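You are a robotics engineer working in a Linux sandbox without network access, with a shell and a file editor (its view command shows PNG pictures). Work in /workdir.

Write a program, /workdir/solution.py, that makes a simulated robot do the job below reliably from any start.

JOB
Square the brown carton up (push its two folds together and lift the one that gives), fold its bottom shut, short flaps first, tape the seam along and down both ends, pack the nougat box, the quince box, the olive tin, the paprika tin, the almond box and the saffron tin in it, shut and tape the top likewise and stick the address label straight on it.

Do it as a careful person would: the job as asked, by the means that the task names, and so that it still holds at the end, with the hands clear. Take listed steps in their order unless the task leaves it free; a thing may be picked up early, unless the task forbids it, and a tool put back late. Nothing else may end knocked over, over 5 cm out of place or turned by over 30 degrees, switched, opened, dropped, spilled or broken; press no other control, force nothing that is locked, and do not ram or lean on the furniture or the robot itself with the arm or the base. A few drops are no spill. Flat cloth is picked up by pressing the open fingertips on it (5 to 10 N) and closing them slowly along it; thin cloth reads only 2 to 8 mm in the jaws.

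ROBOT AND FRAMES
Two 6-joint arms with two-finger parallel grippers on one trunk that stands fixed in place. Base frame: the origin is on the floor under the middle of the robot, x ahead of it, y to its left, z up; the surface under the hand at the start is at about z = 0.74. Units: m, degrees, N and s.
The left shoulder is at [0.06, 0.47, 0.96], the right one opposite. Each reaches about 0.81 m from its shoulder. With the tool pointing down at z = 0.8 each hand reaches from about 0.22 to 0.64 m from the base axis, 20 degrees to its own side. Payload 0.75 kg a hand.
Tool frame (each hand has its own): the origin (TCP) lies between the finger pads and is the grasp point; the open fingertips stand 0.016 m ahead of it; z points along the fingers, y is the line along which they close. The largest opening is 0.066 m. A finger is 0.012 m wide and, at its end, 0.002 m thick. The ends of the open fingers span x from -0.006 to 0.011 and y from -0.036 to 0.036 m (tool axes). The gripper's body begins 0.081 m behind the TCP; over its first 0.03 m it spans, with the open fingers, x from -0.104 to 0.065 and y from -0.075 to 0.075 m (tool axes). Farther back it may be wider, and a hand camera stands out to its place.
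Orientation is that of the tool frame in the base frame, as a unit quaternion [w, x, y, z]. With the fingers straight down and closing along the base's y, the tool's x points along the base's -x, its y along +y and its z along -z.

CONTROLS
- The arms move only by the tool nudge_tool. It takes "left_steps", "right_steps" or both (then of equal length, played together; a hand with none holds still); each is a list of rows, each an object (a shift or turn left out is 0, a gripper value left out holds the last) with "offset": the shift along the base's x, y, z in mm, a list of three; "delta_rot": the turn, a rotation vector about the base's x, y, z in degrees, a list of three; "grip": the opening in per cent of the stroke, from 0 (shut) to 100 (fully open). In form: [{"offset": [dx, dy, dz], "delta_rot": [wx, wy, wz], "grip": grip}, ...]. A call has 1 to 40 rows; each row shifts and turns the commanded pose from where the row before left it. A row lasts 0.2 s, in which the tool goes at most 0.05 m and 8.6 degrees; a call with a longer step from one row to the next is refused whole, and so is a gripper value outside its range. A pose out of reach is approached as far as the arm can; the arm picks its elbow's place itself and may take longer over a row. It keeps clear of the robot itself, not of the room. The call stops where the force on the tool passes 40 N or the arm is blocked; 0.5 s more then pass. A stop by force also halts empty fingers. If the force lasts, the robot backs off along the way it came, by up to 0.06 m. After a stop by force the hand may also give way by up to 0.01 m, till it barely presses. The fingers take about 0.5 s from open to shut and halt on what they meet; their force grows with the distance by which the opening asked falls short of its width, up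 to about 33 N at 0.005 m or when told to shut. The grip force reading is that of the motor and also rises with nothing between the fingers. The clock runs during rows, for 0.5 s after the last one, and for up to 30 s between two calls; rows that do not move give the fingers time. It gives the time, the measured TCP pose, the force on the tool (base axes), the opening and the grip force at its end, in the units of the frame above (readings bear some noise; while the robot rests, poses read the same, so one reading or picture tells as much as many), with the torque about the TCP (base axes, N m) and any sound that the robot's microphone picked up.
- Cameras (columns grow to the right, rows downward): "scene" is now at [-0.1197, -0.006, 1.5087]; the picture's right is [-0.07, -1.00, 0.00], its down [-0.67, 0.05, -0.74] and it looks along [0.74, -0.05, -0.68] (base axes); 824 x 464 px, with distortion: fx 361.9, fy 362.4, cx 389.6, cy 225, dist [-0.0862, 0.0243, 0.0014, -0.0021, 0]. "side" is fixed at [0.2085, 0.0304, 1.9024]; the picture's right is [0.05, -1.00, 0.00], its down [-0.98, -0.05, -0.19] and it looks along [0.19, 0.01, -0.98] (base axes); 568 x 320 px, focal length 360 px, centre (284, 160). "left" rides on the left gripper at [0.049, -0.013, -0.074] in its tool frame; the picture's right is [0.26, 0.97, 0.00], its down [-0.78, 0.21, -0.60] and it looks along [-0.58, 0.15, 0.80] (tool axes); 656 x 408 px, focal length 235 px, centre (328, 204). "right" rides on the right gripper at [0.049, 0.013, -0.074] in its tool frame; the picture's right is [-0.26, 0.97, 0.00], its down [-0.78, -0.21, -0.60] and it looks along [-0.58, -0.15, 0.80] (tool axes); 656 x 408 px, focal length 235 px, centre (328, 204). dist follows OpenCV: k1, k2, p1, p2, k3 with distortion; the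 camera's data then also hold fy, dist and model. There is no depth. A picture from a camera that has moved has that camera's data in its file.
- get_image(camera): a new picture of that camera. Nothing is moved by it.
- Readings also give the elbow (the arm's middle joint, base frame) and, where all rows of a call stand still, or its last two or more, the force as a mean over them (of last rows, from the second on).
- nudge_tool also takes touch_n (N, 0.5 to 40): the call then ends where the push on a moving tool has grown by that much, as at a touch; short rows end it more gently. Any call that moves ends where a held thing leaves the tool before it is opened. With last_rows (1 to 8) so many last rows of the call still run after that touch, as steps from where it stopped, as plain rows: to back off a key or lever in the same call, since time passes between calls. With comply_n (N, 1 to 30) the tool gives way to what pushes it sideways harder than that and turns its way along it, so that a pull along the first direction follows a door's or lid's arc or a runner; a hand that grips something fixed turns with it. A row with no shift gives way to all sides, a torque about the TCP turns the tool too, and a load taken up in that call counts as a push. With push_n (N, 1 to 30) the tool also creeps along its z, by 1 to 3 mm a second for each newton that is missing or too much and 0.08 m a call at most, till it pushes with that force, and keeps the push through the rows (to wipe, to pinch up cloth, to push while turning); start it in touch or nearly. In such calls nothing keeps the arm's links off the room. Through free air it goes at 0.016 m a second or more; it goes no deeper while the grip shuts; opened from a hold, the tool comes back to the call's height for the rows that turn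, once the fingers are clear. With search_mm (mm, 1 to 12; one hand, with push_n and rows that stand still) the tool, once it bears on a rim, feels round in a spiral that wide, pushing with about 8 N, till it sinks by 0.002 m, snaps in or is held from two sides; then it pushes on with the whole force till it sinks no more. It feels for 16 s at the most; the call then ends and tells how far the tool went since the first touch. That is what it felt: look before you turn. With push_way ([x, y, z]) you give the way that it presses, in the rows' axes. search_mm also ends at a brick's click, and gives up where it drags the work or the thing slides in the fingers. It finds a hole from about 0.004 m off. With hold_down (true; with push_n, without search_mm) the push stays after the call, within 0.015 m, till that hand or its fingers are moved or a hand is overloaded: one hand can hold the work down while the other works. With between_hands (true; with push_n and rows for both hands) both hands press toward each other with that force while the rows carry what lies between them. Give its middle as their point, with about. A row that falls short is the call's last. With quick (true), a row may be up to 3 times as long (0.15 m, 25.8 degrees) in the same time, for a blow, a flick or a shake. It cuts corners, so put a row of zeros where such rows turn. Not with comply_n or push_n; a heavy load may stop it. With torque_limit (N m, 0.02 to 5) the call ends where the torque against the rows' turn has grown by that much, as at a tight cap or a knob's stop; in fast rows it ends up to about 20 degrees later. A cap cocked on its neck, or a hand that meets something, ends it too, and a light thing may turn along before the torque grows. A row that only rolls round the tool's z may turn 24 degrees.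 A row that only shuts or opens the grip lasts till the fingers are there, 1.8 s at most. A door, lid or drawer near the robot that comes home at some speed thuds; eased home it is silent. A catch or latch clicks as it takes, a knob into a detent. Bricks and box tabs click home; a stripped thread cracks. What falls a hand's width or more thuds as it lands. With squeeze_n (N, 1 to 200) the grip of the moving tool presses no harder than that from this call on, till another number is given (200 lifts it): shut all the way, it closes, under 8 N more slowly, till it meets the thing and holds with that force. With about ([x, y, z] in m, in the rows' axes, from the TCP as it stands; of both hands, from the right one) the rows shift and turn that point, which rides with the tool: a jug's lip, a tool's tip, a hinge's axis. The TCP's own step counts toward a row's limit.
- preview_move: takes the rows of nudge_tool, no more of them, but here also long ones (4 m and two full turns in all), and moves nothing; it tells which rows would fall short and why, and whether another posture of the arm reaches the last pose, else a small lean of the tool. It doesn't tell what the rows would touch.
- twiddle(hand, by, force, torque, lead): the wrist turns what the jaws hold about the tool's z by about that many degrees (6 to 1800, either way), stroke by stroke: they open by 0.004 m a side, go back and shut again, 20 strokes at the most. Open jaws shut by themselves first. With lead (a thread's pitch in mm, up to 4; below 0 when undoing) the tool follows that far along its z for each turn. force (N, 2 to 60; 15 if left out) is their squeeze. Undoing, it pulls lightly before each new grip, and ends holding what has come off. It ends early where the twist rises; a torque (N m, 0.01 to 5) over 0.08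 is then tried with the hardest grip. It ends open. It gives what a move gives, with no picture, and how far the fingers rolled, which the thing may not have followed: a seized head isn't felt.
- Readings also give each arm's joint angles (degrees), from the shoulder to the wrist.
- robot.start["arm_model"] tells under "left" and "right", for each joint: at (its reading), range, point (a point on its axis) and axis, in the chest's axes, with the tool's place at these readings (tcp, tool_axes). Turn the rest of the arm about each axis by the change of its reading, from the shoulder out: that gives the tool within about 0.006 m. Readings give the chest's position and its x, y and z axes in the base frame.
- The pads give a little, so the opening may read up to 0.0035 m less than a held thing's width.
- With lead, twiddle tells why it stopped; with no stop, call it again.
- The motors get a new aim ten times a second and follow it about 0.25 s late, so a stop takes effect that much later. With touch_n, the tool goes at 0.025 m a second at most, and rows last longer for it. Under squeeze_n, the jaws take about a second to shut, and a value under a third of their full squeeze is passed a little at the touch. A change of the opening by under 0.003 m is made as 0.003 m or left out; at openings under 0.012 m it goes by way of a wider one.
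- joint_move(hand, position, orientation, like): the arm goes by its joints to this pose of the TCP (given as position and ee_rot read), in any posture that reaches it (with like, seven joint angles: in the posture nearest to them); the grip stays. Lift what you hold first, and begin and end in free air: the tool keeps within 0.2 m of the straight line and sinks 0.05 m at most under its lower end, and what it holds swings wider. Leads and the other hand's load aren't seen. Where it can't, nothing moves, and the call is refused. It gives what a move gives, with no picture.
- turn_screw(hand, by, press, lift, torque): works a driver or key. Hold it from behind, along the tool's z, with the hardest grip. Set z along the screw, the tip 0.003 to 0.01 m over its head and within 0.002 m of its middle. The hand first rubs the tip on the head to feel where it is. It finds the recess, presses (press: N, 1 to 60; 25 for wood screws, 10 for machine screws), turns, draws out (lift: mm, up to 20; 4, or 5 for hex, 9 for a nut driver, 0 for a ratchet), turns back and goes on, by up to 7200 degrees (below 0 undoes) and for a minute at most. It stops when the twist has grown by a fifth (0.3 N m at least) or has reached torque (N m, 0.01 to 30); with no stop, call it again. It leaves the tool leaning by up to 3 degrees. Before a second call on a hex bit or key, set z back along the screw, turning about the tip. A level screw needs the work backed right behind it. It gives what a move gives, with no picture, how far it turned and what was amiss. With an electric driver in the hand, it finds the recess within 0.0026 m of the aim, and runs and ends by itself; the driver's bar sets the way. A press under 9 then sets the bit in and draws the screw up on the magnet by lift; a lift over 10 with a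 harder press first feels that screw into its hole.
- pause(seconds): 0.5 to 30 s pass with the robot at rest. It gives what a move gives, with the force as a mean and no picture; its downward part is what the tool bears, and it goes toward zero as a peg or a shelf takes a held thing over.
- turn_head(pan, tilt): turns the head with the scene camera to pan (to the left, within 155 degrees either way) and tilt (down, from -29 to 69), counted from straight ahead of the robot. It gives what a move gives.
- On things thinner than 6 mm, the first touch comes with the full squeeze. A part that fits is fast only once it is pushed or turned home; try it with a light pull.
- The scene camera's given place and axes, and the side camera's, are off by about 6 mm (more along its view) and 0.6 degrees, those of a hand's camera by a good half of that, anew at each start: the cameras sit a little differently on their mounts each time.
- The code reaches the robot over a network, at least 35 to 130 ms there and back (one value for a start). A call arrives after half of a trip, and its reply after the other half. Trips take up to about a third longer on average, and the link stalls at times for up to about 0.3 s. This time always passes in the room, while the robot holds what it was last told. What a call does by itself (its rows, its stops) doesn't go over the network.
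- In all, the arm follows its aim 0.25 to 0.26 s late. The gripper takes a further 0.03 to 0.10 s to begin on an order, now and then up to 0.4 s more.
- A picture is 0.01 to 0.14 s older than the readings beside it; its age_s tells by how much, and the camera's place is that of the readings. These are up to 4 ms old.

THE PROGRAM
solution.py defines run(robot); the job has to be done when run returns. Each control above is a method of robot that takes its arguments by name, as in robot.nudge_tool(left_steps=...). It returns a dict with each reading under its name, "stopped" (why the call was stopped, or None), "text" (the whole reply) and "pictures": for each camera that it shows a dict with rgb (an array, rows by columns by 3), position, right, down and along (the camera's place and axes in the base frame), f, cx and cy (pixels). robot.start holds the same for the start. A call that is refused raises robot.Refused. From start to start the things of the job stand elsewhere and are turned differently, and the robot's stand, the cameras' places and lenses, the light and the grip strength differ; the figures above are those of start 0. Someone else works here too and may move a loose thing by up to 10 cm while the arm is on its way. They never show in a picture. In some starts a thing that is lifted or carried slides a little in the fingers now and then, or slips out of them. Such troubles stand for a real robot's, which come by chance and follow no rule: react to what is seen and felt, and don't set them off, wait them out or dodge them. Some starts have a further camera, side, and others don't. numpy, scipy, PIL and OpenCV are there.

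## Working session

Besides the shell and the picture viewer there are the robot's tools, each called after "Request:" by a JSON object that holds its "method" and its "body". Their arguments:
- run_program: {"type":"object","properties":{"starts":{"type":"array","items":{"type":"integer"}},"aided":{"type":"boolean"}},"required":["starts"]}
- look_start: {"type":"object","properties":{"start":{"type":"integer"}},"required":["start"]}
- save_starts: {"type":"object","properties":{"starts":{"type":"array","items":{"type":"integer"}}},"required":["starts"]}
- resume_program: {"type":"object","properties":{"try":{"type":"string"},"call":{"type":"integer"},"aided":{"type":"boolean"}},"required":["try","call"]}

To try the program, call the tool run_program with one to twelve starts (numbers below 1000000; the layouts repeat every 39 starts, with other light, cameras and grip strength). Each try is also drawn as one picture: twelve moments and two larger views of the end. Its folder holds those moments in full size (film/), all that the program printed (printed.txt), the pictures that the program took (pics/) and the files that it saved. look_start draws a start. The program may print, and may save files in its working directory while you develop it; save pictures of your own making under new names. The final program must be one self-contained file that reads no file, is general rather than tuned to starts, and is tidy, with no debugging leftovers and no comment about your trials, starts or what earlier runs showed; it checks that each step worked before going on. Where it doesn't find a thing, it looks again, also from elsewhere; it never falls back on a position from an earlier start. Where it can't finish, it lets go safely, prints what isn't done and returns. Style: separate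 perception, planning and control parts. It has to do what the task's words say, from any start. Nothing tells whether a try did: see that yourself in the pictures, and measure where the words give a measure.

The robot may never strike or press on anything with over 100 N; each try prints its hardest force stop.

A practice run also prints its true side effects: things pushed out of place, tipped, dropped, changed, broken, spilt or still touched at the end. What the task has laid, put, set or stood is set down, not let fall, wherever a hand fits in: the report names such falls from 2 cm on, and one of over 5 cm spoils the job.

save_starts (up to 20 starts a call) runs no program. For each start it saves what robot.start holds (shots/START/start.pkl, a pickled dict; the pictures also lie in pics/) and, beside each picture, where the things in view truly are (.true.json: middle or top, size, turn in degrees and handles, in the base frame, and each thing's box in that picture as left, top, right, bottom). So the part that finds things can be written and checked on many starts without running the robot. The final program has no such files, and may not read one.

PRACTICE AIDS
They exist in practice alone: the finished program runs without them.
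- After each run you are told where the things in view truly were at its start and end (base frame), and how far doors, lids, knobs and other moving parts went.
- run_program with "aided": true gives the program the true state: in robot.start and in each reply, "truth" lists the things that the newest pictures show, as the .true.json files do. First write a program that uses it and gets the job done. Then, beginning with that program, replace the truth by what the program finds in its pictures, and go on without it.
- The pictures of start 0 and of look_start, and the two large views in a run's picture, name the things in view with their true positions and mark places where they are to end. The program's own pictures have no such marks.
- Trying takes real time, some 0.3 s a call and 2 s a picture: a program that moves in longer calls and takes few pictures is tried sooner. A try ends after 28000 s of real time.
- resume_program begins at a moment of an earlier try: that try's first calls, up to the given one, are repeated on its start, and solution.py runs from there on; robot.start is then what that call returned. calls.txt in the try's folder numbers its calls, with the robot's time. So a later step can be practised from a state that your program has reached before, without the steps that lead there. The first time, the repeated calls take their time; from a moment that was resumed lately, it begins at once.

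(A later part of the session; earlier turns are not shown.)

```bash
cd /workdir && sed -n 1,420p src/e_plan.py
```

```text
# ======================================================================================
# Planning: room to move, postures and routes
# ======================================================================================

PARK = {h: inverse(h, Pose(SHOULDER[h] + vec(0.27, 0, 0.1), DOWN)) for h in HANDS}
OTHER = {"left": "right", "right": "left"}


def block(low, high):
    return Box(Pose((vec(*low) + high) / 2, np.eye(3)), (vec(*high) - low) / 2)


PLATFORM = block((-0.3, -0.7, 0), (0.168, 0.7, 0.824))
CLEARANCE = np.array([(0, 0.05, -0.081, 0.041), (0, -0.05, -0.081, 0.041), (-0.088, 0, -0.108, 0.038),
                      (0, 0, -0.135, 0.05), (0, 0, -0.175, 0.05), (0, 0, -0.03, 0.06)])


def platform_gap(tool):
    """How much nearer the robot would let its hand come to the platform that the arms stand on."""
    return (PLATFORM.distance(tool @ CLEARANCE[:, :3]) - CLEARANCE[:, 3]).min()


class Room:
    """What the arms have to keep clear of: the parts of each thing; and where the tape gun belongs."""

    def __init__(self):
        self.gun_home = None
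        self.things = {"table": [block((-1, -2, 0), (2, 2, TABLE))], "platform": [PLATFORM],
                       "leaflet": [block((0.58, -0.25, 0), (0.9, 0.3, 0.95))]}

    def gaps(self, balls, but=()):
        """For each ball, how far it keeps from everything."""
        return np.min([part.distance(balls[:, :3]) for name, parts in self.things.items() if name not in but
                       for part in parts], axis=0) - balls[:, 3]


def between(balls, others):
    """For each ball, how far it keeps from the others."""
    apart = np.linalg.norm(balls[:, None, :3] - others[:, :3], axis=2) - others[:, 3]
    return apart.min(1) - balls[:, 3]


def raised(hand, q, height):
    """A posture like q with the hand that much higher, or as near to that as the arm comes."""
    higher = inverse(hand, forward(hand, q) + Z * height, q)
    if joint_margin(higher) > 0 and np.abs(higher - q).max() < 40 and abs(higher[4]) > 14 and higher[4] * q[4] > 0:
        return higher
    return q - vec(0, np.degrees(height / 0.4), 0, 0, 0, 0)


def route(hand, start, end, gap_at):
    """Postures that lead from start to end; gap_at tells how much room a list of postures has."""
    wanted = min(0.025, gap_at([start]) - 0.002, gap_at([end]) - 0.002)
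    home = np.r_[PARK[hand][:3], (start[3:] + end[3:]) / 2]
    home[4] = np.sign(end[4]) * max(abs(home[4]), 30)
    ways = [[raised(hand, start, a)] * (a > 0) + middle + [raised(hand, end, b)] * (b > 0) + [end]
            for middle in ([], [home])
            for a, b in ((0, 0), (0.04, 0), (0, 0.04), (0.04, 0.04), (0.1, 0), (0, 0.1), (0.1, 0.1), (0.2, 0.2))]
    best = (-1, None)
    for way in ways:
        gap = gap_at([q for a, b in zip([start] + way, way) for q in joint_path(hand, a, b)])
        if gap >= wanted:
            return way
        best = max(best, (gap, way), key=lambda item: item[0])
    if best[0] < min(wanted, 0) - 0.004:
        raise Failure(f"the {hand} arm finds no free way")
    return best[1]


def viewpoints(hand, mount, points, heights, offsets, gap_at, aside=0):
    """Postures whose hand camera has most of the points in the part of its picture that the fingers leave free."""
    sight, target, found = frame(mount.R @ vec(0, -0.42, 1), x=X), np.mean(points, axis=0), []
    for height, offset, around, roll in itertools.product(heights, offsets, range(0, 360, 60), range(0, 360, 30)):
        eye = target + aside + heading(around + roll / 6) * offset + Z * height
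        R = frame(target - eye, x=heading(roll)) @ sight.T
        q = inverse(hand, Pose(eye - R @ mount.p, R))
        if joint_margin(q) > 8 and q[4] > 20 and q[2] > 30 and abs(q[3]) < 100 and abs(q[5]) < 165 and gap_at([q]) > 0.035:
            x, y, z = ((points - eye) @ R @ mount.R).T
            found.append((((np.abs(x) < 1.25 * z) & (np.abs(y + 0.43 * z) < 0.38 * z)).sum(), q))
    return [q for count, q in found if count == max(count for count, _ in found)]


def shortest_tour(start, postures):
    tour, left = [start], list(postures)
    while left:
        tour.append(left.pop(int(np.argmin([np.abs(q - tour[-1]).max() for q in left]))))
    return tour[1:]


# A stroke is a list of stops of one tool: its pose, and the force and torque that it exerts there.

def wrench(force, lever=(0, 0, 0)):
    """A force that the tool exerts at this offset from the TCP, with its torque."""
    return np.r_[force, cross(lever, force)]


def stop(pose, force=0 * Z):
    return pose, wrench(force, pose.R[:, 2] * TIP)


def rate(hand, stroke, gap_at, flipped=False):
    """The least margin along a stroke, in degrees and millimetres alike, and its first posture."""
    q = inverse(hand, stroke[0][0])
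    postures = [flip(q) if flipped and q is not None else q]
    for pose, _ in stroke[1:]:
        postures.append(None if postures[-1] is None else inverse(hand, pose, postures[-1]))
    if postures[-1] is None:
        return -99.0, None
    joints = min(min(joint_margin(q), abs(q[4]) - 10, q[2] - 30) for q in postures)
    return min(joints, 1000 * gap_at(postures), *(1000 * platform_gap(pose) for pose, _ in stroke)), postures[0]


def best_stroke(hand, strokes, gap_at, near, flips=(False,), enough=12):
    """The margin, index and first posture of the best of these strokes; earlier ones are preferred."""
    rated = [(*rate(hand, stroke, gap_at, flipped), i) for i, stroke in enumerate(strokes) for flipped in flips]
    margin, q, i = max(rated, key=lambda r: -99 if r[1] is None else
                       min(r[0], enough) - 0.01 * np.abs(r[1] - near).max() - 3 * r[2] / len(strokes))
    return margin, i, q


def leaning(toward, tilt):
    """The direction that points down, and by tilt toward a level direction."""
    return -Z * cosd(tilt) + toward * sind(tilt)


def within_reach(hand, point, z):
    """z, leant away from the shoulder till the wrist is well within reach."""
    away = unit((point - SHOULDER[hand]) * (1, 1, 0))
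    for _ in range(60):
        if norm(point - z * (HAND_LENGTH + TIP) - SHOULDER[hand]) < 0.575:
            break
        z = unit(z + away * 0.02)
    return z


def at_edge(point, R, x):
    """The tool's pose that has this point on the fingertips' end, so far along the tool's x."""
    return Pose(point - R @ vec(x, 0, TIP), R)


BACK_EDGE, TIP_MIDDLE, FRONT_EDGE = -0.006, 0.0025, 0.011


def part_way(carton, goal, part):
    return carton.moved(carton.numbers[:3] + (goal.numbers[:3] - carton.numbers[:3]) * part)


# ======================================================================================
# Planning: the strokes that square the carton up, stand it, fold it and turn it over
# ======================================================================================

def dragging(carton, goal):
    """Both hands press on the flat carton and take it along; they let go after stop -3."""
    strokes = {h: [] for h in HANDS}
    for hand, side in zip(HANDS, (1, -1)):
        R = frame(leaning(-Y * side, 8), y=Y)
        spots = [c.middle + heading(90 + c.yaw - (carton.yaw + goal.yaw) / 2) * side * 0.09
                 for c in (part_way(carton, goal, part) for part in np.linspace(0, 1, 5))]
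        poses = [at_edge(spot + Z * 0.004, R, TIP_MIDDLE) for spot in spots]
        force = unit(spots[-1] - spots[0]) * 2 - Z * 6
        strokes[hand] = ([stop(poses[0] + Z * 0.06), stop(poses[0] + Z * 0.012), stop(poses[0]), stop(poses[0], -Z * 6)]
                         + [stop(pose, force) for pose in poses[1:]] + [stop(poses[-1] + Z * 0.003), stop(poses[-1] + Z * 0.06)])
    return strokes


def fold_tools(carton, corner):
    """The tools' axes for pushing on the two folds."""
    left, right = 17 + min(70, 45 * np.clip((corner - 30) / 80, 0, 2)), 20 + 25 * np.clip((corner - 30) / 60, 0, 1)
    return frame(leaning(carton.u, left), y=carton.w), frame(leaning(-carton.u, right), y=-carton.w)


def popping(carton):
    """Both hands come down beside the flat carton's folds and push; from stop 5 on the right one lifts its fold."""
    u, (left, right) = carton.u, fold_tools(carton, 0)
    low = carton.middle * (1, 1, 0) - u * 0.177 + Z * (TABLE + 0.0055)
    strokes = {"left": [stop(at_edge(low - u * 0.01 + Z * z, left, BACK_EDGE)) for z in (0.07, 0.015, 0)],
               "right": [stop(at_edge(low + u * 0.364 + Z * (z + 0.003), right, BACK_EDGE)) for z in (0.07, 0.015, 0)]}
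    for slope, force in ((0.5, 0), (0.5, 6), (2, 8), (4, 10), (6, 12), (8, 14), (10, 16), (12, 18)):
        way = u * cosd(slope) + Z * sind(slope)
        strokes["left"].append(stop(at_edge(low, left, BACK_EDGE), way * force))
        strokes["right"].append(stop(at_edge(low + way * 0.354, right, BACK_EDGE), -way * force))
    return strokes


def squeezing(carton, stops):
    """Both hands on the two sharp folds, through these stops: the corner's angle, how far they press in, how hard."""
    u, strokes = carton.u, {h: [] for h in HANDS}
    for corner, lead, force in stops:
        slope = np.interp(corner, (max(45, carton.corner), 120, 140), (0, 24, 30))
        foot = (carton.middle * (1, 1, 0) + Z * (TABLE + 0.0035)
                + u * (LENGTH / 2 - WIDTH / 2 * cosd(carton.corner) + 0.05 * (cosd(carton.corner) - cosd(corner))))
        low = foot + LENGTH * (Z * sind(slope) - u * cosd(slope))
        high = foot + WIDTH * (u * cosd(corner - slope) + Z * sind(corner - slope))
        way, (left, right) = unit(high - low), fold_tools(carton, corner)
        strokes["left"].append(stop(at_edge(low - u * 0.003 + Z * 0.002 + way * lead, left, BACK_EDGE), way * force))
        strokes["right"].append(stop(at_edge(high + u * 0.003 - way * lead, right, BACK_EDGE), -way * force))
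    return strokes


def standing_up(carton, goal):
    """Ways for the right hand to pinch the lying carton's upper near flap and tip the carton onto its far ones."""
    strokes = []
    for skew in (25, 18, 38):
        poses = []
        for part in np.linspace(0, 1, 13):
            R = rot_z(carton.yaw + (goal.yaw - carton.yaw) * part ** 2) @ rot_x(90 - 90 * part)
            pose = Pose(carton.middle + (goal.middle - carton.middle) * part, R)
            lowest = pose @ vec(0, -(WIDTH + CARD) / 2, -HEIGHT / 2 - FLAP)
            pose = pose + Z * (TABLE + 0.002 * cosd(90 * part) + 0.004 * sind(180 * part) - lowest[2])
            bend = max(0, 15 - 90 * part)
            way = vec(0, -sind(bend), -cosd(bend))
            hinge = vec(0.02, WIDTH / 2 * sind(carton.corner) + CARD / 2, HEIGHT / 2 + 0.001)
            poses.append(pose @ Pose(hinge - way * 0.043, frame(way * cosd(skew) - X * sind(skew), x=X)))
        under, back = poses[0] - Z * 0.009, -poses[0].R[:, 2]
        strokes.append([stop(p) for p in [under + back * 0.058 + Z * 0.012, under, *poses, poses[-1] - poses[-1].R[:, 2] * 0.06]])
    return strokes


def shifting(carton, goal):
    """Ways to pinch a raised long flap and slide the carton by it."""
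    strokes = []
    for skew, side, roll in itertools.product((0, 20, -20), [s for s in (LEFT, RIGHT) if carton.flaps[s] < 15], (1, -1)):
        poses = [c.flap(side, c.flaps[side]).pose @ Pose(Z * 0.021, frame(leaning(X, skew), y=roll * Y))
                 for c in (part_way(carton, goal, part) for part in np.linspace(0, 1, 9))]
        before, after = (pose - pose.R[:, 2] * 0.045 for pose in (poses[0], poses[-1]))
        strokes.append([stop(p) for p in [before, poses[0], *(p + Z * 0.002 for p in poses), after]])
    return strokes


def short_side(carton, hand):
    """The short flap that lies toward this hand's side."""
    return FAR if (carton.u[1] > 0) == (hand == "left") else NEAR


def clasping(carton, goal, hand):
    """Ways to take a corner of the carton between the open fingers and, with the other hand, slide it to the goal."""
    side, strokes = 1 if hand == "left" else -1, []
    squeeze = 6 * (carton.stance == UPRIGHT)
    for slant, tilt in itertools.product((35, 25, 50), (65, 52)):
        corner = X * LENGTH / 2 + heading(carton.corner) * WIDTH / 2 + (0.004, 0.004, 0)
        between = (corner - vec(cosd(slant), sind(slant), 0) * 0.024) * side + Z * 0.028
        local = at_edge(between, frame(leaning(-heading(90 - slant) * side, tilt), x=-Z), BACK_EDGE)
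        places = [part_way(carton, goal, part).pose for part in np.linspace(0, 1, 5)]
        before, after = ([stop(place @ (local + heading(45) * side * back + Z * up)) for back, up in
                          ((0.05, 0.03), (0.02, 0.003), (0.002, 0))] for place in (places[0], places[-1]))
        strokes.append(before + [stop(place @ local, -place.R @ unit(corner) * side * squeeze) for place in places] + after[::-1])
    return strokes


SQUARE = 90.6  # folding the flaps takes a little off the corner's angle


def truing(carton, hand, beyond):
    """Ways to take a sharp corner of the standing carton between the fingers, push it so far beyond square and let it back."""
    sharp = 1 if carton.corner < SQUARE else -1
    out = unit(carton.pose.R @ (X * LENGTH + heading(carton.corner) * WIDTH * sharp))
    out = out * np.sign(out[1]) * (1 if hand == "left" else -1)
    near, far = (norm(X * LENGTH + heading(angle) * WIDTH) / 2 + 0.005 - 0.023 / np.tan(np.radians(angle / 2))
                 for angle in (90 + (carton.corner - 90) * sharp, 90 + (SQUARE - 90) * sharp + beyond))
    return [[stop(at_edge(carton.middle + out * reach + Z * up, frame(leaning(-out, tilt), x=-Z), BACK_EDGE))
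             for reach, up in ((near + 0.045, 0.04), (near + 0.015, 0.022), (far, 0.02), (near + 0.005, 0.02), (near + 0.045, 0.04))]
            for tilt in (70, 60, 52)]


SHORT_CREASE, LONG_CREASE = 0.0028, 0.0058  # N m per degree
SHUT_ENOUGH = 78  # for a short flap
RAISED = 55  # a splayed flap that is folded in so far stays about upright


def folding(carton, side, stops, axes, way=1, pressing=True):
    """Fingertips that fold a flap in (or out, with way -1) through these stops of angle and radius.

    axes gives the tool's axes from the angle and the point of touch.
    """
    hinge, stroke = carton.hinge(side), []
    ahead, stiffness = -way * hinge.R[:, 1], (LONG_CREASE if side % 2 else SHORT_CREASE) * pressing
    spring = 48 if carton.stance == UPRIGHT and side % 2 and way > 0 else 24  # a flap that was splayed springs back farther
    for angle, radius in stops:
        along, face = Z * cosd(angle) + ahead * sind(angle), Z * sind(angle) - ahead * cosd(angle)
        point = hinge.p + Z * 0.001 + along * radius
        R = axes(angle, point)
        lean = atan2d(R[:, 2] @ ahead, -R[2, 2])
        if angle < -lean:  # then the flap's edge rides on the side of the fingers
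            point, face = point + (along + R[:, 2]) * (0.07 - radius), -Z * sind(lean) - ahead * cosd(lean)
        thickness = 0.0015 + 0.0085 * abs(face @ R[:, 0]) + 0.002 * abs(face @ R[:, 1])
        moment = stiffness * np.clip(angle - way * carton.flaps[side], 0, 0.22 * max(angle, 0) + spring)
        stroke.append(stop(at_edge(point + face * thickness, R, TIP_MIDDLE), -face * moment / radius))
    return stroke


def led_in(stroke, *offsets):
    """The stroke, after stops at these offsets from its first."""
    return [stop(stroke[0][0] + offset) for offset in offsets] + stroke


def overfolding(carton, hand, side):
    """A short flap is folded well past shut, so that it stays near shut, and let back; the hold is at stop 8.

    One that is nearly shut is pressed from the start, which holds the carton against the other hand.
    """
    out = carton.hinge(side).R[:, 1]
    if carton.stance == ON_FLAPS:
        deepest, radii = 141, (0.052, 0.05, 0.045, 0.035, 0.026, 0.024, 0.024)

        def axes(angle, point):
            return frame(within_reach(hand, point, leaning(-out, np.interp(angle, (0, 100), (20, 5)))), x=-out)
    else:
        deepest, radii = 137, (0.055, 0.055, 0.055, 0.048, 0.04, 0.04, 0.042)

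        def axes(angle, point):
            if side == FAR:
                return frame(within_reach(hand, point, leaning(-carton.w, 20)), x=carton.w)
            return frame(within_reach(hand, point, leaning(-out, 22)), x=-out)

    first = min(carton.flaps[side], 85)
    angles = np.clip((first, 20, 45, 65, 90, 110, deepest), [first] + [100 if first > 50 else first] * 6,
                     110 if first > SHUT_ENOUGH else deepest)
    stops = [(a, np.interp(a, (0, 20, 45, 65, 90, 110, deepest), radii)) for a in angles]
    back = folding(carton, side, [(a, radii[4]) for a in (110, 80, 60)], axes, pressing=False)
    clear = (out * cosd(first) + Z * sind(first)) * 0.018
    return led_in(folding(carton, side, stops, axes), clear + Z * 0.04, clear) + back + [stop(back[-1][0] + Z * 0.07)]


def splaying(carton, hand):
    """A long flap is bent outward, out of the way, and let back; the hold is at stop 10."""
    side = LEFT if hand == "left" else RIGHT
    out = carton.hinge(side).R[:, 1]

    def axes(angle, point):
        return frame(within_reach(hand, point, leaning(-out, 25)), x=carton.w)

    first = min(-carton.flaps[side], 60)
    stroke = folding(carton, side, [(a, 0.052) for a in np.linspace(first, 120, 9)], axes, -1)
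    back = folding(carton, side, [(a, 0.052) for a in (105, 85, 65)], axes, -1, False)
    clear = (Z * sind(first) - out * cosd(first)) * 0.014
    return led_in(stroke, clear + Z * 0.04, clear) + back + [stop(back[-1][0] + Z * 0.06)]


def closing(carton, hand, last=90):
    """Ways to fold a long flap in; if it is not to be shut, the hand lets it back after stop -4."""
    side, strokes = LEFT if hand == "left" else RIGHT, []
    out, first = carton.hinge(side).R[:, 1], carton.flaps[side] - 2
    for skew in (0, 12, 25):
        R = frame(leaning(-out * cosd(skew) + carton.u * sind(skew), 45), x=-Z)
        stroke = folding(carton, side, [(a, 0.052) for a in np.linspace(first, last, 12)], lambda angle, point: R)
        if last < 90:
            stroke += folding(carton, side, [(last - a, 0.052) for a in (40, 80)], lambda angle, point: R, pressing=False)
            stroke.append(stop(stroke[-1][0] + out * 0.02 - R[:, 2] * 0.04))
        clear = out * 0.02 + Z * 0.015 * (first > 20)
        back = clear - R[:, 2] * 0.035
        strokes.append(led_in(stroke, back + Z * 0.03, back, clear))
    return strokes


def on_lid(carton, back, aside, skew, tilt):
    """The left tool's pose with its fingertips on the shut flaps, so far toward the near end and to the left."""
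    R = frame(leaning(carton.u * sind(skew) - carton.w * cosd(skew), tilt), x=-Z)
    return at_edge(carton.top - carton.u * back + carton.w * aside, R, FRONT_EDGE)


def flap_arc(carton, angle):
    """From a place on the shut left flap to where that is with the flap at this angle."""
    return 0.0526 * (carton.w * (1 - sind(angle)) + Z * cosd(angle))


def sprung_back(carton):
    """A long flap that was folded shut stands no farther open than this."""
    return 35 if carton.stance == ON_FLAPS else 15


def spanning(carton):
    """The left hand folds its flap shut again and holds both down, a finger on each."""
    pose, first = on_lid(carton, 0.072, 0, 35, 42), sprung_back(carton)
    force = 18 if carton.stance == ON_FLAPS else 22
    return ([stop(pose + flap_arc(carton, first) + Z * 0.02), stop(pose + flap_arc(carton, first + 3))]
            + [stop(pose + flap_arc(carton, a), -(Z * sind(a) + carton.w * cosd(a)) * (a - first - 10) / 7.5)
               for a in np.linspace(first + 15, 90, 5)]
            + [stop(pose, -Z * (force - 3)), stop(pose, carton.u * 3 - Z * force)])


def pinning(carton):
    """The left hand holds the carton down beside the tape's way."""
    pose = on_lid(carton, 0.04, 0.053, 25, 45)
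    return [stop(pose + Z * 0.012), stop(pose + Z * 0.004), stop(pose, -Z * 3), stop(pose, -Z * 15)]


def turning_over(carton, goal):
    """The open left hand rolls the carton about the shut right one, which is its other pivot."""
    start, end = carton.middle + Z * 0.002, goal.middle - Z * 0.006
    keys = ([(0, start[2], 4)] * 2 + [(0, 0.89, 4)]
            + [(a, np.interp(a, (0, 25, 90, 180), (0.905, 0.918, 0.91, 0.85)), np.interp(a, (110, 180), (4, 10)))
               for a in range(0, 181, 10)] + [(180, 0.81, 13)] + [(180, end[2], 13)] * 2)
    strokes = {h: [] for h in HANDS}
    for i, (angle, height, tilt) in enumerate(keys):
        c = part_way(carton, goal, angle / 180)
        middle, force = vec(*c.middle[:2], height), c.w * (8 if 0 < i < len(keys) - 1 else 0)
        left = frame(-c.w, y=rot(c.w, 186 + angle) @ c.u) @ rot_y(tilt)
        strokes["left"].append(stop(at_edge(middle + c.w * 0.073, left, BACK_EDGE), -force))
        strokes["right"].append(stop(at_edge(middle - c.w * 0.073 - Z * 0.009, frame(c.w, x=-Z) @ rot_y(35), BACK_EDGE), force))
    for hand, side in zip(HANDS, (1, -1)):
        last, out = strokes[hand][-1][0], goal.w * side
        strokes[hand] = (led_in(strokes[hand], carton.w * side * 0.035 + Z * 0.01, carton.w * side * 0.012)
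                         + [stop(last + out * 0.015), stop(last + out * 0.025 + Z * 0.05), stop(last + out * 0.04 + Z * 0.15)])
    return strokes


# ======================================================================================
# Planning: the strokes with the tape gun, the goods and the label
# ======================================================================================

GUN_GRIP = Pose(vec(-0.179, 0.0325, -0.004), rot_y(-42) @ DOWN)
GUN_WEIGHT, GUN_MIDDLE = 2.8, vec(-0.12, 0.049, 0)
GUN_SAG = 0.007  # how much lower it hangs than the joints tell


def gun_stop(gun, grip, force=0 * Z):
    """The stop that has the gun at this pose, carried, and exerting this force with its roller."""
    tool = gun @ grip
    return tool, wrench(Z * GUN_WEIGHT, gun @ GUN_MIDDLE - tool.p) + wrench(force, gun.p - tool.p)
```

```bash
cd /workdir && sed -n 420,690p src/e_plan.py
```

```text
    return tool, wrench(Z * GUN_WEIGHT, gun @ GUN_MIDDLE - tool.p) + wrench(force, gun.p - tool.p)


def fetching_gun(gun, grip):
    """The gun is gripped at stop 2; backward, this puts it down."""
    tool = gun @ grip
    return [stop(tool - tool.R[:, 2] * 0.06 + Z * 0.03), stop(tool - tool.R[:, 2] * 0.035), stop(tool)] + [
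        gun_stop(gun + Z * height, grip) for height in (0.003, 0.02, 0.1)]


NEAR_DEPTHS = (20, 31, 42, 53, 62)

# The roller's middle along the seam and above the lid; the way it is led into an end and its push
# on the lid; the gun's pitch, and its slew, which keeps the side plate off the far edge.
TAPING = {
    "over the far end": [(-0.135, 0.03, 0, 0, 62, 5)],
    "behind the far end": [(-0.139, 0, 0, 0, 68, 8), (-0.136, -0.04, 0, 0, 75, 10)],
    "onto the far end": [(-0.125, -0.04, 1, 0, 75, 10)],
    "up the far end": [(-0.125, -0.024, 1, 0, 73, 9), (-0.123, -0.004, 1, 0, 70, 5), (-0.12, 0.011, 1, 0, 68, 2),
                       (-0.112, 0.017, 0.8, 0, 67, 1), (-0.103, 0.016, 0.5, 0, 66, 0), (-0.092, 0.01, 0, 4.5, 66, 0)],
    "to the left hand": [(-0.04, 0.01, 0, 4.5, 66, 0)],
    "past the middle": [(0.035, 0.01, 0, 4.5, 56, 0)],
    "to the near edge": [(0.09, 0.01, 0, 4, 44, 0)],
    "round the near edge": [(0.11, 0.01, 0, 3.5, 40, 0), (0.121, 0.007, 0, 2, 38, 0), (0.127, -0.002, 0, 1, 37, 0),
                            (0.128, -0.019, 0, 0, 35, 0)],
    **{("near end", depth): [(0.121, -depth / 1000, -1, 0, 35, 0)] for depth in NEAR_DEPTHS},
    "off": [(0.135, -0.05, 0, 0, 38, 0), (0.142, -0.02, 0, 0, 42, -3), (0.14, 0.02, 0, 0, 45, -8), (0.135, 0.06, 0, 0, 48, -10)],
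}


def taping(carton, grip, *legs, lead=0):
    """The gun is drawn toward the robot, handle first; at the ends it is led into the wall by lead."""
    way, stroke = -carton.u, []
    for along, above, into, down, pitch, slew in (row for leg in legs for row in TAPING[leg]):
        nose, up = -way * cosd(pitch) - Z * sind(pitch), Z * cosd(pitch) - way * sind(pitch)
        gun = Pose(carton.top + way * (along + into * lead) + Z * above, rot_z(-slew) @ np.column_stack([nose, up, cross(nose, up)]))
        stroke.append(gun_stop(gun, grip, (0.25 * way - Z) * down))
    return stroke


STOWAGE = {  # its spot, along and across the carton; where along its length it is gripped
    "nougat box": ((0.055, -0.004), 0), "quince box": ((0, -0.028), 0.012), "olive tin": ((-0.056, 0.022), -0.012),
    "paprika tin": ((0, 0.036), -0.01), "almond box": ((0, -0.028), 0.008), "saffron tin": ((0, 0.036), -0.004),
}
EMPTY = {spot: 2 * CARD if spot[0] else CARD for spot, _ in STOWAGE.values()}  # how high the pile on each spot is


def spot_for(name, half, piles):
    """Its own spot, unless it would stand out of the carton there."""
    return min((STOWAGE[name][0], STOWAGE["nougat box"][0]), key=lambda spot: max(piles[spot] + 2 * half[2], HEIGHT - CARD))


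def goods_grip(name, half):
    return at_tips(vec(STOWAGE[name][1], 0, max(half[2] - 0.022, 0.008 - half[2])), frame(leaning(-X, 12), x=X))


def goods_load(name, half):
    """Balls round one of the goods in the hand."""
    return np.array([[*(goods_grip(name, half).inverse() @ (X * side * (half[0] - half[1]))), norm(half[1:])] for side in (-1, 1)])


def picking(name, box):
    """Ways to take one of the goods; the hand looks from the first stop."""
    ways = []
    for turn in (0, 180):
        tool = box.pose @ Pose(0 * Z, rot_z(turn)) @ goods_grip(name, box.half)
        tips = tool @ (Z * TIP)
        leant = at_tips(tips, frame(within_reach("left", tips, tool.R[:, 2]), y=tool.R[:, 1]))
        ways.append((tool.gap(leant)[1], [stop(leant + Z * z) for z in (0.085, 0.034, 0, 0.03, 0.09)]))
    return [stroke for _, stroke in sorted(ways, key=lambda way: way[0])]


def stowing(name, half, carton, piles):
    """Goods at the ends go in leaning, so that the hand clears the short flaps; they are let go at stop 3."""
    along, across = spot = spot_for(name, half, piles)
    middle = carton.middle * (1, 1, 0) + carton.u * along + carton.w * across + Z * (TABLE + piles[spot] + half[2])
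    grip, place, tilt = goods_grip(name, half), Pose(middle, rot_z(carton.yaw + 90)), 17 * np.sign(along)
    rise = 0.004 + half[2] * (cosd(tilt) - 1) + half[1] * abs(sind(tilt))
    down = (place.turned(rot(carton.w, -tilt), place.p) + Z * rise) @ grip
    over = (place - carton.u * along * 0.9 + Z * (rise + 0.035)) @ grip
    top = over + Z * (0.96 - over.p[2])
    return [stop(p) for p in (top, over, down + Z * 0.012, down, down + Z * 0.02, over + Z * 0.02, top)]


def peeling(label):
    """Ways to pinch the label's free end and peel it off; it is pinched at stop 2."""
    way, strokes = label.pose.R[:, 0], []
    for skew, pitch, side in itertools.product((0, 14, -14), (35, 25, 45, 55, 65), (1, -1)):
        tool = at_tips(label.pose.p - way * 0.034, frame(leaning(rot_z(skew) @ way, 90 - pitch), y=side * Z))
        strokes.append([stop(tool + way * ahead + Z * up) for ahead, up in
                        ((-0.02, 0.04), (-0.02, 0.001), (0, 0), (0.023, 0.057), (0.023, 0.1))])
    return strokes


LABEL_ASIDE = -0.034


def laying(carton, side, skew=0):
    """Ways to lay the label along the seam, its hanging end first; the fingers draw out after stop 5."""
    middle, way, strokes = carton.top + carton.w * LABEL_ASIDE, heading(carton.yaw + skew), []
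    for pitch in (25, 34, 43):
        poses = [at_tips(middle + carton.u * (0.045 - 0.079 * cosd(a)) + Z * (0.079 * sind(a) + 0.003),
                         frame(leaning(way, 90 - pitch), y=side * Z)) for a in np.linspace(pitch + 5, 0, 4)]
        strokes.append([stop(p) for p in (poses[0] + Z * 0.07, poses[0] + Z * 0.015, *poses,
                                          poses[-1] - way * 0.04 + Z * 0.004, poses[-1] - way * 0.06 + Z * 0.06)])
    return strokes


def dabbing(carton, along):
    """The left fingertips press the label on, so far from its middle."""
    pose = on_lid(carton, -along, LABEL_ASIDE, 0, 35)
    return [stop(pose + Z * 0.04), stop(pose + Z * 0.008), stop(pose), stop(pose, -Z * 5), stop(pose + Z * 0.02)]


# ======================================================================================
# Planning: where to work
# ======================================================================================

def rehearse(room, hand, strokes, opening=0.03, flips=(False,), but=(), load=None):
    """The margin of the best of these strokes, the carton and the other arm aside."""
    def gap_at(postures):
        balls = [arm_balls(hand, q, opening, load)[:-12] for q in postures]
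        return room.gaps(np.concatenate(balls), ("carton", *but)).min()

    best = -99.0
    for stroke, flipped in itertools.product(strokes, flips):
        best = max(best, rate(hand, stroke, gap_at, flipped)[0])
        if best > 15:
            break
    return best


def carton_room(room, carton):
    """How many millimetres the carton keeps from the other things."""
    corners = np.array([part.corners() for part in carton.parts()])
    points = np.concatenate([corners, (corners + corners[:, ::-1][:, [3, 2, 1, 0, 7, 6, 5, 4]]) / 2]).reshape(-1, 3)
    return 1000 * room.gaps(np.c_[points, np.zeros(len(points))], ("carton", "table")).min()


def best_place(places, cost, margins, enough=12):
    """The place of least cost, where each of its margins that is not enough costs too."""
    best = (np.inf, None)
    for place in sorted(places, key=cost):
        total = cost(place)
        for margin in margins(place) if total < best[0] else ():
            total += max(enough - margin, 0) ** 2 / 12
            if total >= best[0]:
                break
        best = min(best, (total, place), key=lambda item: item[0])
    return best[1]


def squaring_place(room, carton):
    """Where the flat carton is to lie so that both folds can be pushed."""
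    def cost(c):
        shift = norm(c.middle - carton.middle) + abs(c.yaw - carton.yaw) / 400
        return (2 * (shift > 0) + 20 * shift + 0.25 * max(abs(c.yaw + 90) - 12, 0)
                + 100 * max(abs(c.middle[1]) - 0.05, 0) + 100 * max(abs(c.middle[0] - 0.4) - 0.025, 0))

    def margins(c):
        yield carton_room(room, c)
        pop, squeeze = popping(c), squeezing(c, [(a, 0, 0) for a in (45, 90, 135)])
        for hand in HANDS:
            yield rehearse(room, hand, [pop[hand][1:4] + squeeze[hand]], 0.066, but=("table",))
        yield 4 + rehearse(room, "right", [stroke[:3] for stroke in standing_up(c.opened(), c.opened())])
        if c is not carton:
            start = carton_room(room, carton)
            yield 12 + 2 * (min(carton_room(room, part_way(carton, c, part)) for part in (0.2, 0.4, 0.7)) - min(start, 4))

    grid = itertools.product(np.arange(0.36, 0.47, 0.02), np.arange(-0.14, 0.17, 0.02), range(-130, -49, 10))
    return best_place([carton] + [carton.moved(numbers) for numbers in grid], cost, margins)


def folding_place(room, carton):
    """Where the carton is to stand for its short bottom flaps to be folded."""
    def cost(c):
        return (60 * abs(c.middle[1]) + 100 * abs(c.middle[0] - 0.39) + 0.2 * abs(c.yaw + 90) + 10 * norm(c.middle - carton.middle)
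                - 7 * (c is carton))

    def margins(c):
        yield carton_room(room, c) - 15
        if carton.stance == LYING:
            yield rehearse(room, "right", [stroke[2::3] for stroke in standing_up(carton, c)])
        for hand in HANDS:
            yield rehearse(room, hand, [overfolding(c, hand, short_side(c, hand))[::4]])

    grid = itertools.product((0.37, 0.39, 0.41), np.arange(-0.1, 0.15, 0.02), (-105, -90))
    places = [Carton(*numbers, carton.corner, ON_FLAPS, carton.flaps) for numbers in grid]
    return best_place(places + [carton] * (carton.stance == ON_FLAPS), cost, margins)


GUN_LOAD = np.c_[GUN_GRIP.inverse() @ GUN_BALLS[:, :3], GUN_BALLS[:, 3]]


def fetching_room(gun, carton):
    """How many millimetres the hand that takes the gun keeps from the shut carton."""
    hand, parts = hand_balls(0.036), carton.with_flaps(dict.fromkeys(range(4), 90)).parts()
    return 1000 * min((part.distance(pose @ hand[:, :3]) - hand[:, 3]).min()
                      for pose, _ in fetching_gun(gun, GUN_GRIP) for part in parts)


def gun_gap(gun, other):
    """How far two places of the gun are apart, as a share of what still counts as the same place."""
    return max(norm(gun @ GUN_CENTRE - other @ GUN_CENTRE) / 0.05, gun.gap(other)[1] / 30)


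def gun_place(room, gun):
    """Where the gun is to lie: a little aside, if it could not be taken from beside the standing carton."""
    def margins(g):
        yield fetching_room(g, Carton(0.355, -0.015, 28, 90, ON_FLAPS))
        yield max(fetching_room(g, Carton(0.365, -0.04, 30, 90, ON_FLAPS)) + 2, 2)
        if g is not gun:
            yield 1000 * room.gaps(np.c_[g @ GUN_BALLS[:, :3], GUN_BALLS[:, 3]], ("gun", "table")).min() - 5
            yield rehearse(room, "right", [fetching_gun(g, GUN_GRIP)], 0.036, (False, True), ("gun", "table")) + 4

    here = vec(*(gun @ GUN_CENTRE)[:2], yaw_of(gun))
    places = [lying_gun(here + (0, -aside, turn)) for aside in (0.015, 0.025, 0.033) for turn in (0, 7, 14, 20)]
    return best_place([gun] + places, lambda g: 0 if g is gun else 5 + gun_gap(g, gun), margins)


def taping_margins(room, c):
    yield carton_room(room, c) - 10
    yield rehearse(room, "left", [spanning(c)[::7] + pinning(c)[-1:]], 0.066)
    yield rehearse(room, "right", [taping(c, GUN_GRIP - X * GUN_SAG, *TAPING)], 0.018, but=("gun",), load=GUN_LOAD)
    yield fetching_room(room.gun_home, c)
    for hand in HANDS:
        yield rehearse(room, hand, [stroke[::4] for stroke in closing(c, hand)], 0)
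    if c.stance == UPRIGHT:
        yield rehearse(room, "right", [stroke[::2] for stroke in laying(c, 1)], 0.008, (True, False))


def turning_margins(room, c):
    for hand, stroke in turning_over(Carton(*c.numbers, ON_FLAPS), c).items():
        yield rehearse(room, hand, [stroke[1::4] + stroke[-4:-1]], 0.066 * (hand == "left"), (hand == "left",), ("table",)) + 5


def packing_margins(room, c):
    splayed = c.with_flaps({LEFT: -73, RIGHT: -73})
    yield carton_room(room, splayed) - 10
    for hand in HANDS:
        yield rehearse(room, hand, [overfolding(c, hand, short_side(c, hand))[::4]], 0)
        yield rehearse(room, hand, [splaying(c, hand)[::5]])
        yield rehearse(room, hand, [stroke[::4] for stroke in closing(splayed, hand, RAISED)], 0)
    yield rehearse(room, "right", [stroke[:3] for stroke in clasping(c, c, "right")], 0.048) + 5
    for name in ("nougat box", "olive tin"):
        yield rehearse(room, "left", [stowing(name, np.array(GOODS[name][0]) / 2, c, EMPTY)[:4]], 0.05)


def stations(carton):
    grid = itertools.product(np.arange(0.355, 0.45, 0.015), np.arange(-0.135, 0.1, 0.015), (22, 28, 33, 39, 46))
    return [carton.moved(numbers) for numbers in grid]


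def taping_station(room, carton):
    """Where the carton is to stand to be shut and taped."""
    def cost(c):
        return 0 if c is carton else 2.5 + 20 * norm(c.middle - carton.middle) + 0.02 * abs(c.yaw - carton.yaw)

    return best_place([carton] + stations(carton), cost, lambda c: taping_margins(room, c))


def packing_station(room, carton):
    """Where the carton is to be turned over and packed."""
    def cost(c):
        return 60 * norm(c.middle[:2] - (0.38, -0.04)) + 0.15 * abs(c.yaw - 31)

    return best_place(stations(Carton(*carton.numbers, UPRIGHT)), cost,
                      lambda c: itertools.chain(turning_margins(room, c), packing_margins(room, c)))
```

```bash
cd /workdir && cat src/f_ctrl.py && sed -n 296,334p src/g_job.py
```

```text
# ======================================================================================
# Control: soft arms with friction, aimed so that they come to rest where wanted
# ======================================================================================

FRICTION_BAND = vec(0.27, 0.28, 0.33, 0.17, 0.17, 0.39)
COMPLIANCE = vec(0.8, 0.26, 0.27, 1.0, 0.45, 3.0)  # degrees per N m
ROWS_PER_CALL = 40
WRIST_BEND = 12
NO_PUSH = np.zeros(6)


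class Arm:
    """What is known of one arm: its readings, their zero errors, and what it was last told."""

    def __init__(self, hand, reply):
        self.hand = hand
        self.zero = np.zeros(6)
        self.read(reply)
        self.resync()

    def read(self, reply):
        h = self.hand
        coarse = np.delete(np.array(reply[h + "_joint angles"], float), 2)
        fine = inverse(h, told_tool(h, reply), coarse)
        self.q = fine if fine is not None and np.abs(fine - coarse).max() < 0.15 else coarse
        self.force = np.array(reply[h + "_ft_force"], float)
        self.torque = np.array(reply[h + "_ft_torque"], float)
        self.opening = reply[h + "_gripper_width"]

    def resync(self):
        """Takes the arm's present place for the one that is wanted."""
        self.wanted = self.q.copy()
        self.way = np.zeros(6)
        self.aim = self.q - self.sag(self.q)
        self.push, self.extra = NO_PUSH, np.zeros(6)
        self.doubt = 1.0

    @property
    def pose(self):
        return forward(self.hand, self.q + self.zero)

    @property
    def goal(self):
        return forward(self.hand, self.wanted + self.zero)

    @property
    def shortfall(self):
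        return self.goal.p - self.pose.p

    @property
    def twist(self):
        """The torque about the tool's z, which has little friction in it."""
        return self.torque @ self.pose.R[:, 2]

    @property
    def blocked(self):
        """Whether the tool feels more than friction explains."""
        return norm(self.force + self.push[:3]) > 11

    def sag(self, q):
        """How far the arm's weight bends each joint."""
        tool, elbow, wrist, axes = arm_chain(self.hand, q)
        middle = wrist + 0.1 * tool.R[:, 2]
        shoulder = SHOULDER[self.hand]

        def lever(joint, origin, point):
            return cross(axes[joint], point - origin)[2]

        return -vec(0, 1.9 * lever(1, shoulder, elbow) + 1.7 * lever(1, shoulder, middle),
                    2.0 * lever(2, elbow, middle), 5.3 * lever(3, wrist, middle), 3.0 * lever(4, wrist, middle), 0)

    def give(self, q, push):
        """How far each joint yields while the tool exerts this force and torque."""
        tool, elbow, wrist, axes = arm_chain(self.hand, q)
        origins = (SHOULDER[self.hand], SHOULDER[self.hand], elbow, wrist, wrist, wrist)
        return COMPLIANCE * [axis @ (cross(tool.p - o, push[:3]) + push[3:]) for axis, o in zip(axes, origins)]

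    def joints_along(self, poses):
        path, q = [], self.wanted + self.zero
        for pose in poses:
            q = inverse(self.hand, pose, q)
            if joint_margin(q) < -2:
                raise Failure(f"the {self.hand} arm does not reach {pose.p.round(3)}")
            path.append(q - self.zero)
        return path

    def row_to(self, q):
        """The row that brings the joints to q, ahead of them by their friction, sag and load."""
        q = np.clip(q, JOINT_RANGE[:, 0] + 1, JOINT_RANGE[:, 1] - 1)
        sag = self.sag(q)
        self.way = np.clip(self.way + (q - self.wanted) / 0.1, -1, 1)
        aim = q - sag + self.way * (FRICTION_BAND + 0.45 * np.abs(sag)) + self.give(q, self.push) + self.extra
        aim = np.clip(aim, JOINT_RANGE[:, 0] - 1, JOINT_RANGE[:, 1] + 1)
        old, new = forward(self.hand, self.aim), forward(self.hand, aim)
        self.wanted, self.aim = q, aim
        return {"offset": ((new.p - old.p) * 1000).tolist(), "delta_rot": to_rotvec(new.R @ old.R.T).tolist()}

    def learn(self, gain):
        """In free air, what is left between wanted and read tells where the aim truly is."""
        if self.blocked:
            return
        self.aim = self.aim + max(gain, self.doubt) * np.clip(self.q - self.wanted, -3, 3)
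        self.doubt *= 0.5


class Body:
    """Moves both arms through true poses."""

    def __init__(self, robot):
        self.robot = robot
        self.arms = {h: Arm(h, robot.start) for h in HANDS}
        self.left, self.right = self.arms["left"], self.arms["right"]
        self.reply = robot.start

    def take(self, reply):
        self.reply = reply
        for arm in self.arms.values():
            arm.read(reply)
        return reply

    def send(self, rows, **options):
        """Plays rows; False if a force or an obstacle stopped them."""
        count = len(next(iter(rows.values())))
        for first in range(0, count, ROWS_PER_CALL):
            steps = {h + "_steps": r[first:first + ROWS_PER_CALL] for h, r in rows.items()}
            reply = self.take(self.robot.nudge_tool(**steps, **options))
            if reply["stopped"]:
                break
        return self.followed(reply, rows)

    def move(self, paths, push=None, step=0.032, turn=6.0, **options):
        """paths: for each hand a pose or a list of poses, passed in step with the other hand's.

        push: for each hand what the tool is to exert there (likewise one or a list); else it stays.
        """
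        def listed(item):
            return item if isinstance(item, list) else [item]

        stops = {h: listed(p) for h, p in paths.items()}
        pushes = {h: [np.r_[f, 0, 0, 0][:6] for f in listed((push or {}).get(h, self.arms[h].push))] for h in paths}
        last = {h: (self.arms[h].goal, self.arms[h].push) for h in paths}
        poses, loads = {h: [] for h in paths}, {h: [] for h in paths}
        for i in range(max(map(len, [*stops.values(), *pushes.values()]))):
            ahead = {h: (stops[h][min(i, len(stops[h]) - 1)], pushes[h][min(i, len(pushes[h]) - 1)]) for h in paths}
            gaps = np.array([(*last[h][0].gap(ahead[h][0]), norm(ahead[h][1] - last[h][1])) for h in paths])
            count = max(1, int(np.ceil((gaps / (step, turn, 4.0)).max() - 1e-6)))
            for h, part in itertools.product(paths, np.arange(1, count + 1) / count):
                poses[h].append(last[h][0].towards(ahead[h][0], part))
                loads[h].append(last[h][1] + (ahead[h][1] - last[h][1]) * part)
            last = ahead
        return self.play({h: self.arms[h].joints_along(poses[h]) for h in paths}, loads, **options)

    def play(self, joints, loads=None, grip=None, free=True, rest=0, **options):
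        """free: the move ends in free air, so that what contact added to the aim is dropped."""
        rows = {h: [] for h in joints}
        for h, path in joints.items():
            arm = self.arms[h]
            for i, q in enumerate(path):
                arm.push = loads[h][i] if loads else arm.push
                arm.extra = arm.extra * (1 - free / min(3 - min(i, 2), len(path) - i))
                rows[h].append(arm.row_to(q))
            rows[h] += [{} for _ in range(rest)]
        rows = within_limits(rows)
        for h, opening in (grip or {}).items():
            rows[h][0]["grip"] = float(np.clip(opening / 0.066 * 100, 0, 100))
        done = self.send(rows, **options)
        if done and free:
            for h in joints:
                self.arms[h].learn(0.35)
        return done

    def insist(self, *hands, gain=1.0, limit=2.0):
        """Against something springy: leads the aim further by what the joints still lack."""
        for h in hands:
            arm = self.arms[h]
            arm.extra = arm.extra + gain * np.clip(arm.wanted - arm.q, -limit, limit)
        return self.play({h: [self.arms[h].wanted] for h in hands}, free=False)

    def travel(self, routes, **options):
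        """Goes by the joints through a list of true joint angles for each hand."""
        paths = {}
        for h, stops in routes.items():
            arm, paths[h] = self.arms[h], []
            start = arm.wanted
            for end in np.array(stops) - arm.zero:
                if start[4] * end[4] < 0:
                    middle = start + (end - start) * np.clip(start[4] / (start[4] - end[4]), 0.3, 0.7)
                    middle[4] = np.sign(start[4]) * WRIST_BEND
                    if not (self.play({h: paths[h] + joint_path(h, start, middle)}) and self.bend_over(h)):
                        return False
                    start, paths[h] = arm.wanted, []
                start, paths[h] = end, paths[h] + joint_path(h, start, end)
        count = max(map(len, paths.values()))
        return self.play({h: path + path[-1:] * (count - len(path)) for h, path in paths.items()}, **options)

    def bend_over(self, hand):
        """Bends the wrist through straight to its other side, which rows cannot be trusted to do."""
        arm = self.arms[hand]
        arm.row_to(arm.wanted * vec(1, 1, 1, 1, -1, 1))
        aim = forward(hand, arm.aim)
        try:
            reply = self.robot.joint_move(hand=hand, position=aim.p.tolist(), like=np.insert(arm.aim, 2, 0).tolist(),
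                                          orientation=np.roll(Rotation.from_matrix(aim.R).as_quat(), 1).tolist())
        except self.robot.Refused:
            arm.resync()
            return False
        return self.followed(self.take(reply), [hand])

    def followed(self, reply, hands):
        """Whether the arms did as told; if not, they go on from where they are."""
        astray = any(abs(self.arms[h].q[3] - self.arms[h].wanted[3]) > 60 for h in hands)
        if not (astray or reply["stopped"] or any("out of reach" in key for key in reply)):
            return True
        for h, arm in self.arms.items():
            arm.doubt = 1.0
            if h in hands:
                arm.resync()
            elif norm(arm.force) < norm(arm.force + arm.push[:3]) - 3:  # the stop has taken this hand's push away too
                arm.aim = arm.q.copy()
                self.play({h: [arm.wanted]}, free=False)
        return False

    def settle(self, *hands, tolerance=0.0012, tries=3):
        """Takes out what friction has left of the last move."""
        for _ in range(tries):
            rows = {}
            for h in hands:
                arm = self.arms[h]
                if norm(arm.shortfall) > tolerance and not arm.blocked:
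                    miss = arm.wanted - arm.q
                    arm.way = np.where(np.abs(miss) > 0.08, np.sign(miss), arm.way)
                    rows[h] = [arm.row_to(arm.wanted)]
            if not rows or not self.send(within_limits(rows)):
                return
            for h in rows:
                self.arms[h].learn(0.7)

    def grip(self, hand, opening, **options):
        self.send({hand: [{"grip": float(np.clip(opening / 0.066 * 100, 0, 100))}]}, **options)
        return self.arms[hand].opening


def within_limits(rows):
    """Splits rows that are longer than the robot allows."""
    out = {h: [] for h in rows}
    for together in zip(*rows.values()):
        size = max(max(norm(r.get("offset", 0)) / 49, norm(r.get("delta_rot", 0)) / 8.4) for r in together)
        parts = max(1, int(np.ceil(size)))
        for h, row in zip(rows, together):
            out[h] += [{key: [x / parts for x in value] for key, value in row.items()} for _ in range(parts)]
    return out

        if score > 0.6:
            self.room.things["leaflet"] = leaflet
        board = self.room.things["board"] = self.seek("board", find_board, view, "left", vec(0.48, 0.38, TABLE))
        middle = board[0].pose.p
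        for name in GOODS:
            self.note_goods(name, self.seek(name, lambda v: find_goods(name, v, middle, 0.17, TABLE + BOARD[2]), view, "left", middle))
        middle = vec(0.43, -0.28, TABLE)
        self.note_gun(self.seek("tape gun", lambda v: find_gun(v, middle, 0.22), view, "right", middle))
        middle = vec(0.48, -0.45, TABLE)
        self.note_feeder(self.seek("label feeder", lambda v: find_feeder([v], middle, 0.18), view, "right", middle))

    def lay_ready(self):
        """Drags the flat carton to where both its folds can be pushed."""
        for _ in range(7):
            self.note_carton(self.carton.moved((*self.carton.numbers[:2], wrap(self.carton.yaw + 90) - 90)))
            goal = squaring_place(self.room, self.carton)
            if self.carton.gap(goal) < MOVED:
                return

            def next_place():
                return part_way(self.carton, goal, 50 / max(abs(goal.yaw - self.carton.yaw), 50))

            strokes = self.line_up(lambda: one_way(dragging(self.carton, next_place())), self.see_carton, both(0))
            self.follow(strokes, 1, 2)
            self.work(strokes, 2, -2)
            self.follow(strokes, -2)
            self.note_carton(next_place())
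            self.see_carton(radius=0.06)

    def square_up(self):
        for _ in range(5):
            if self.carton.corner < 25:
                self.lay_ready()
                self.pop_open()
            else:
                self.take_folds()
            self.overbend(15)
            self.see_lying_carton()
            if self.carton.corner > 85:
```

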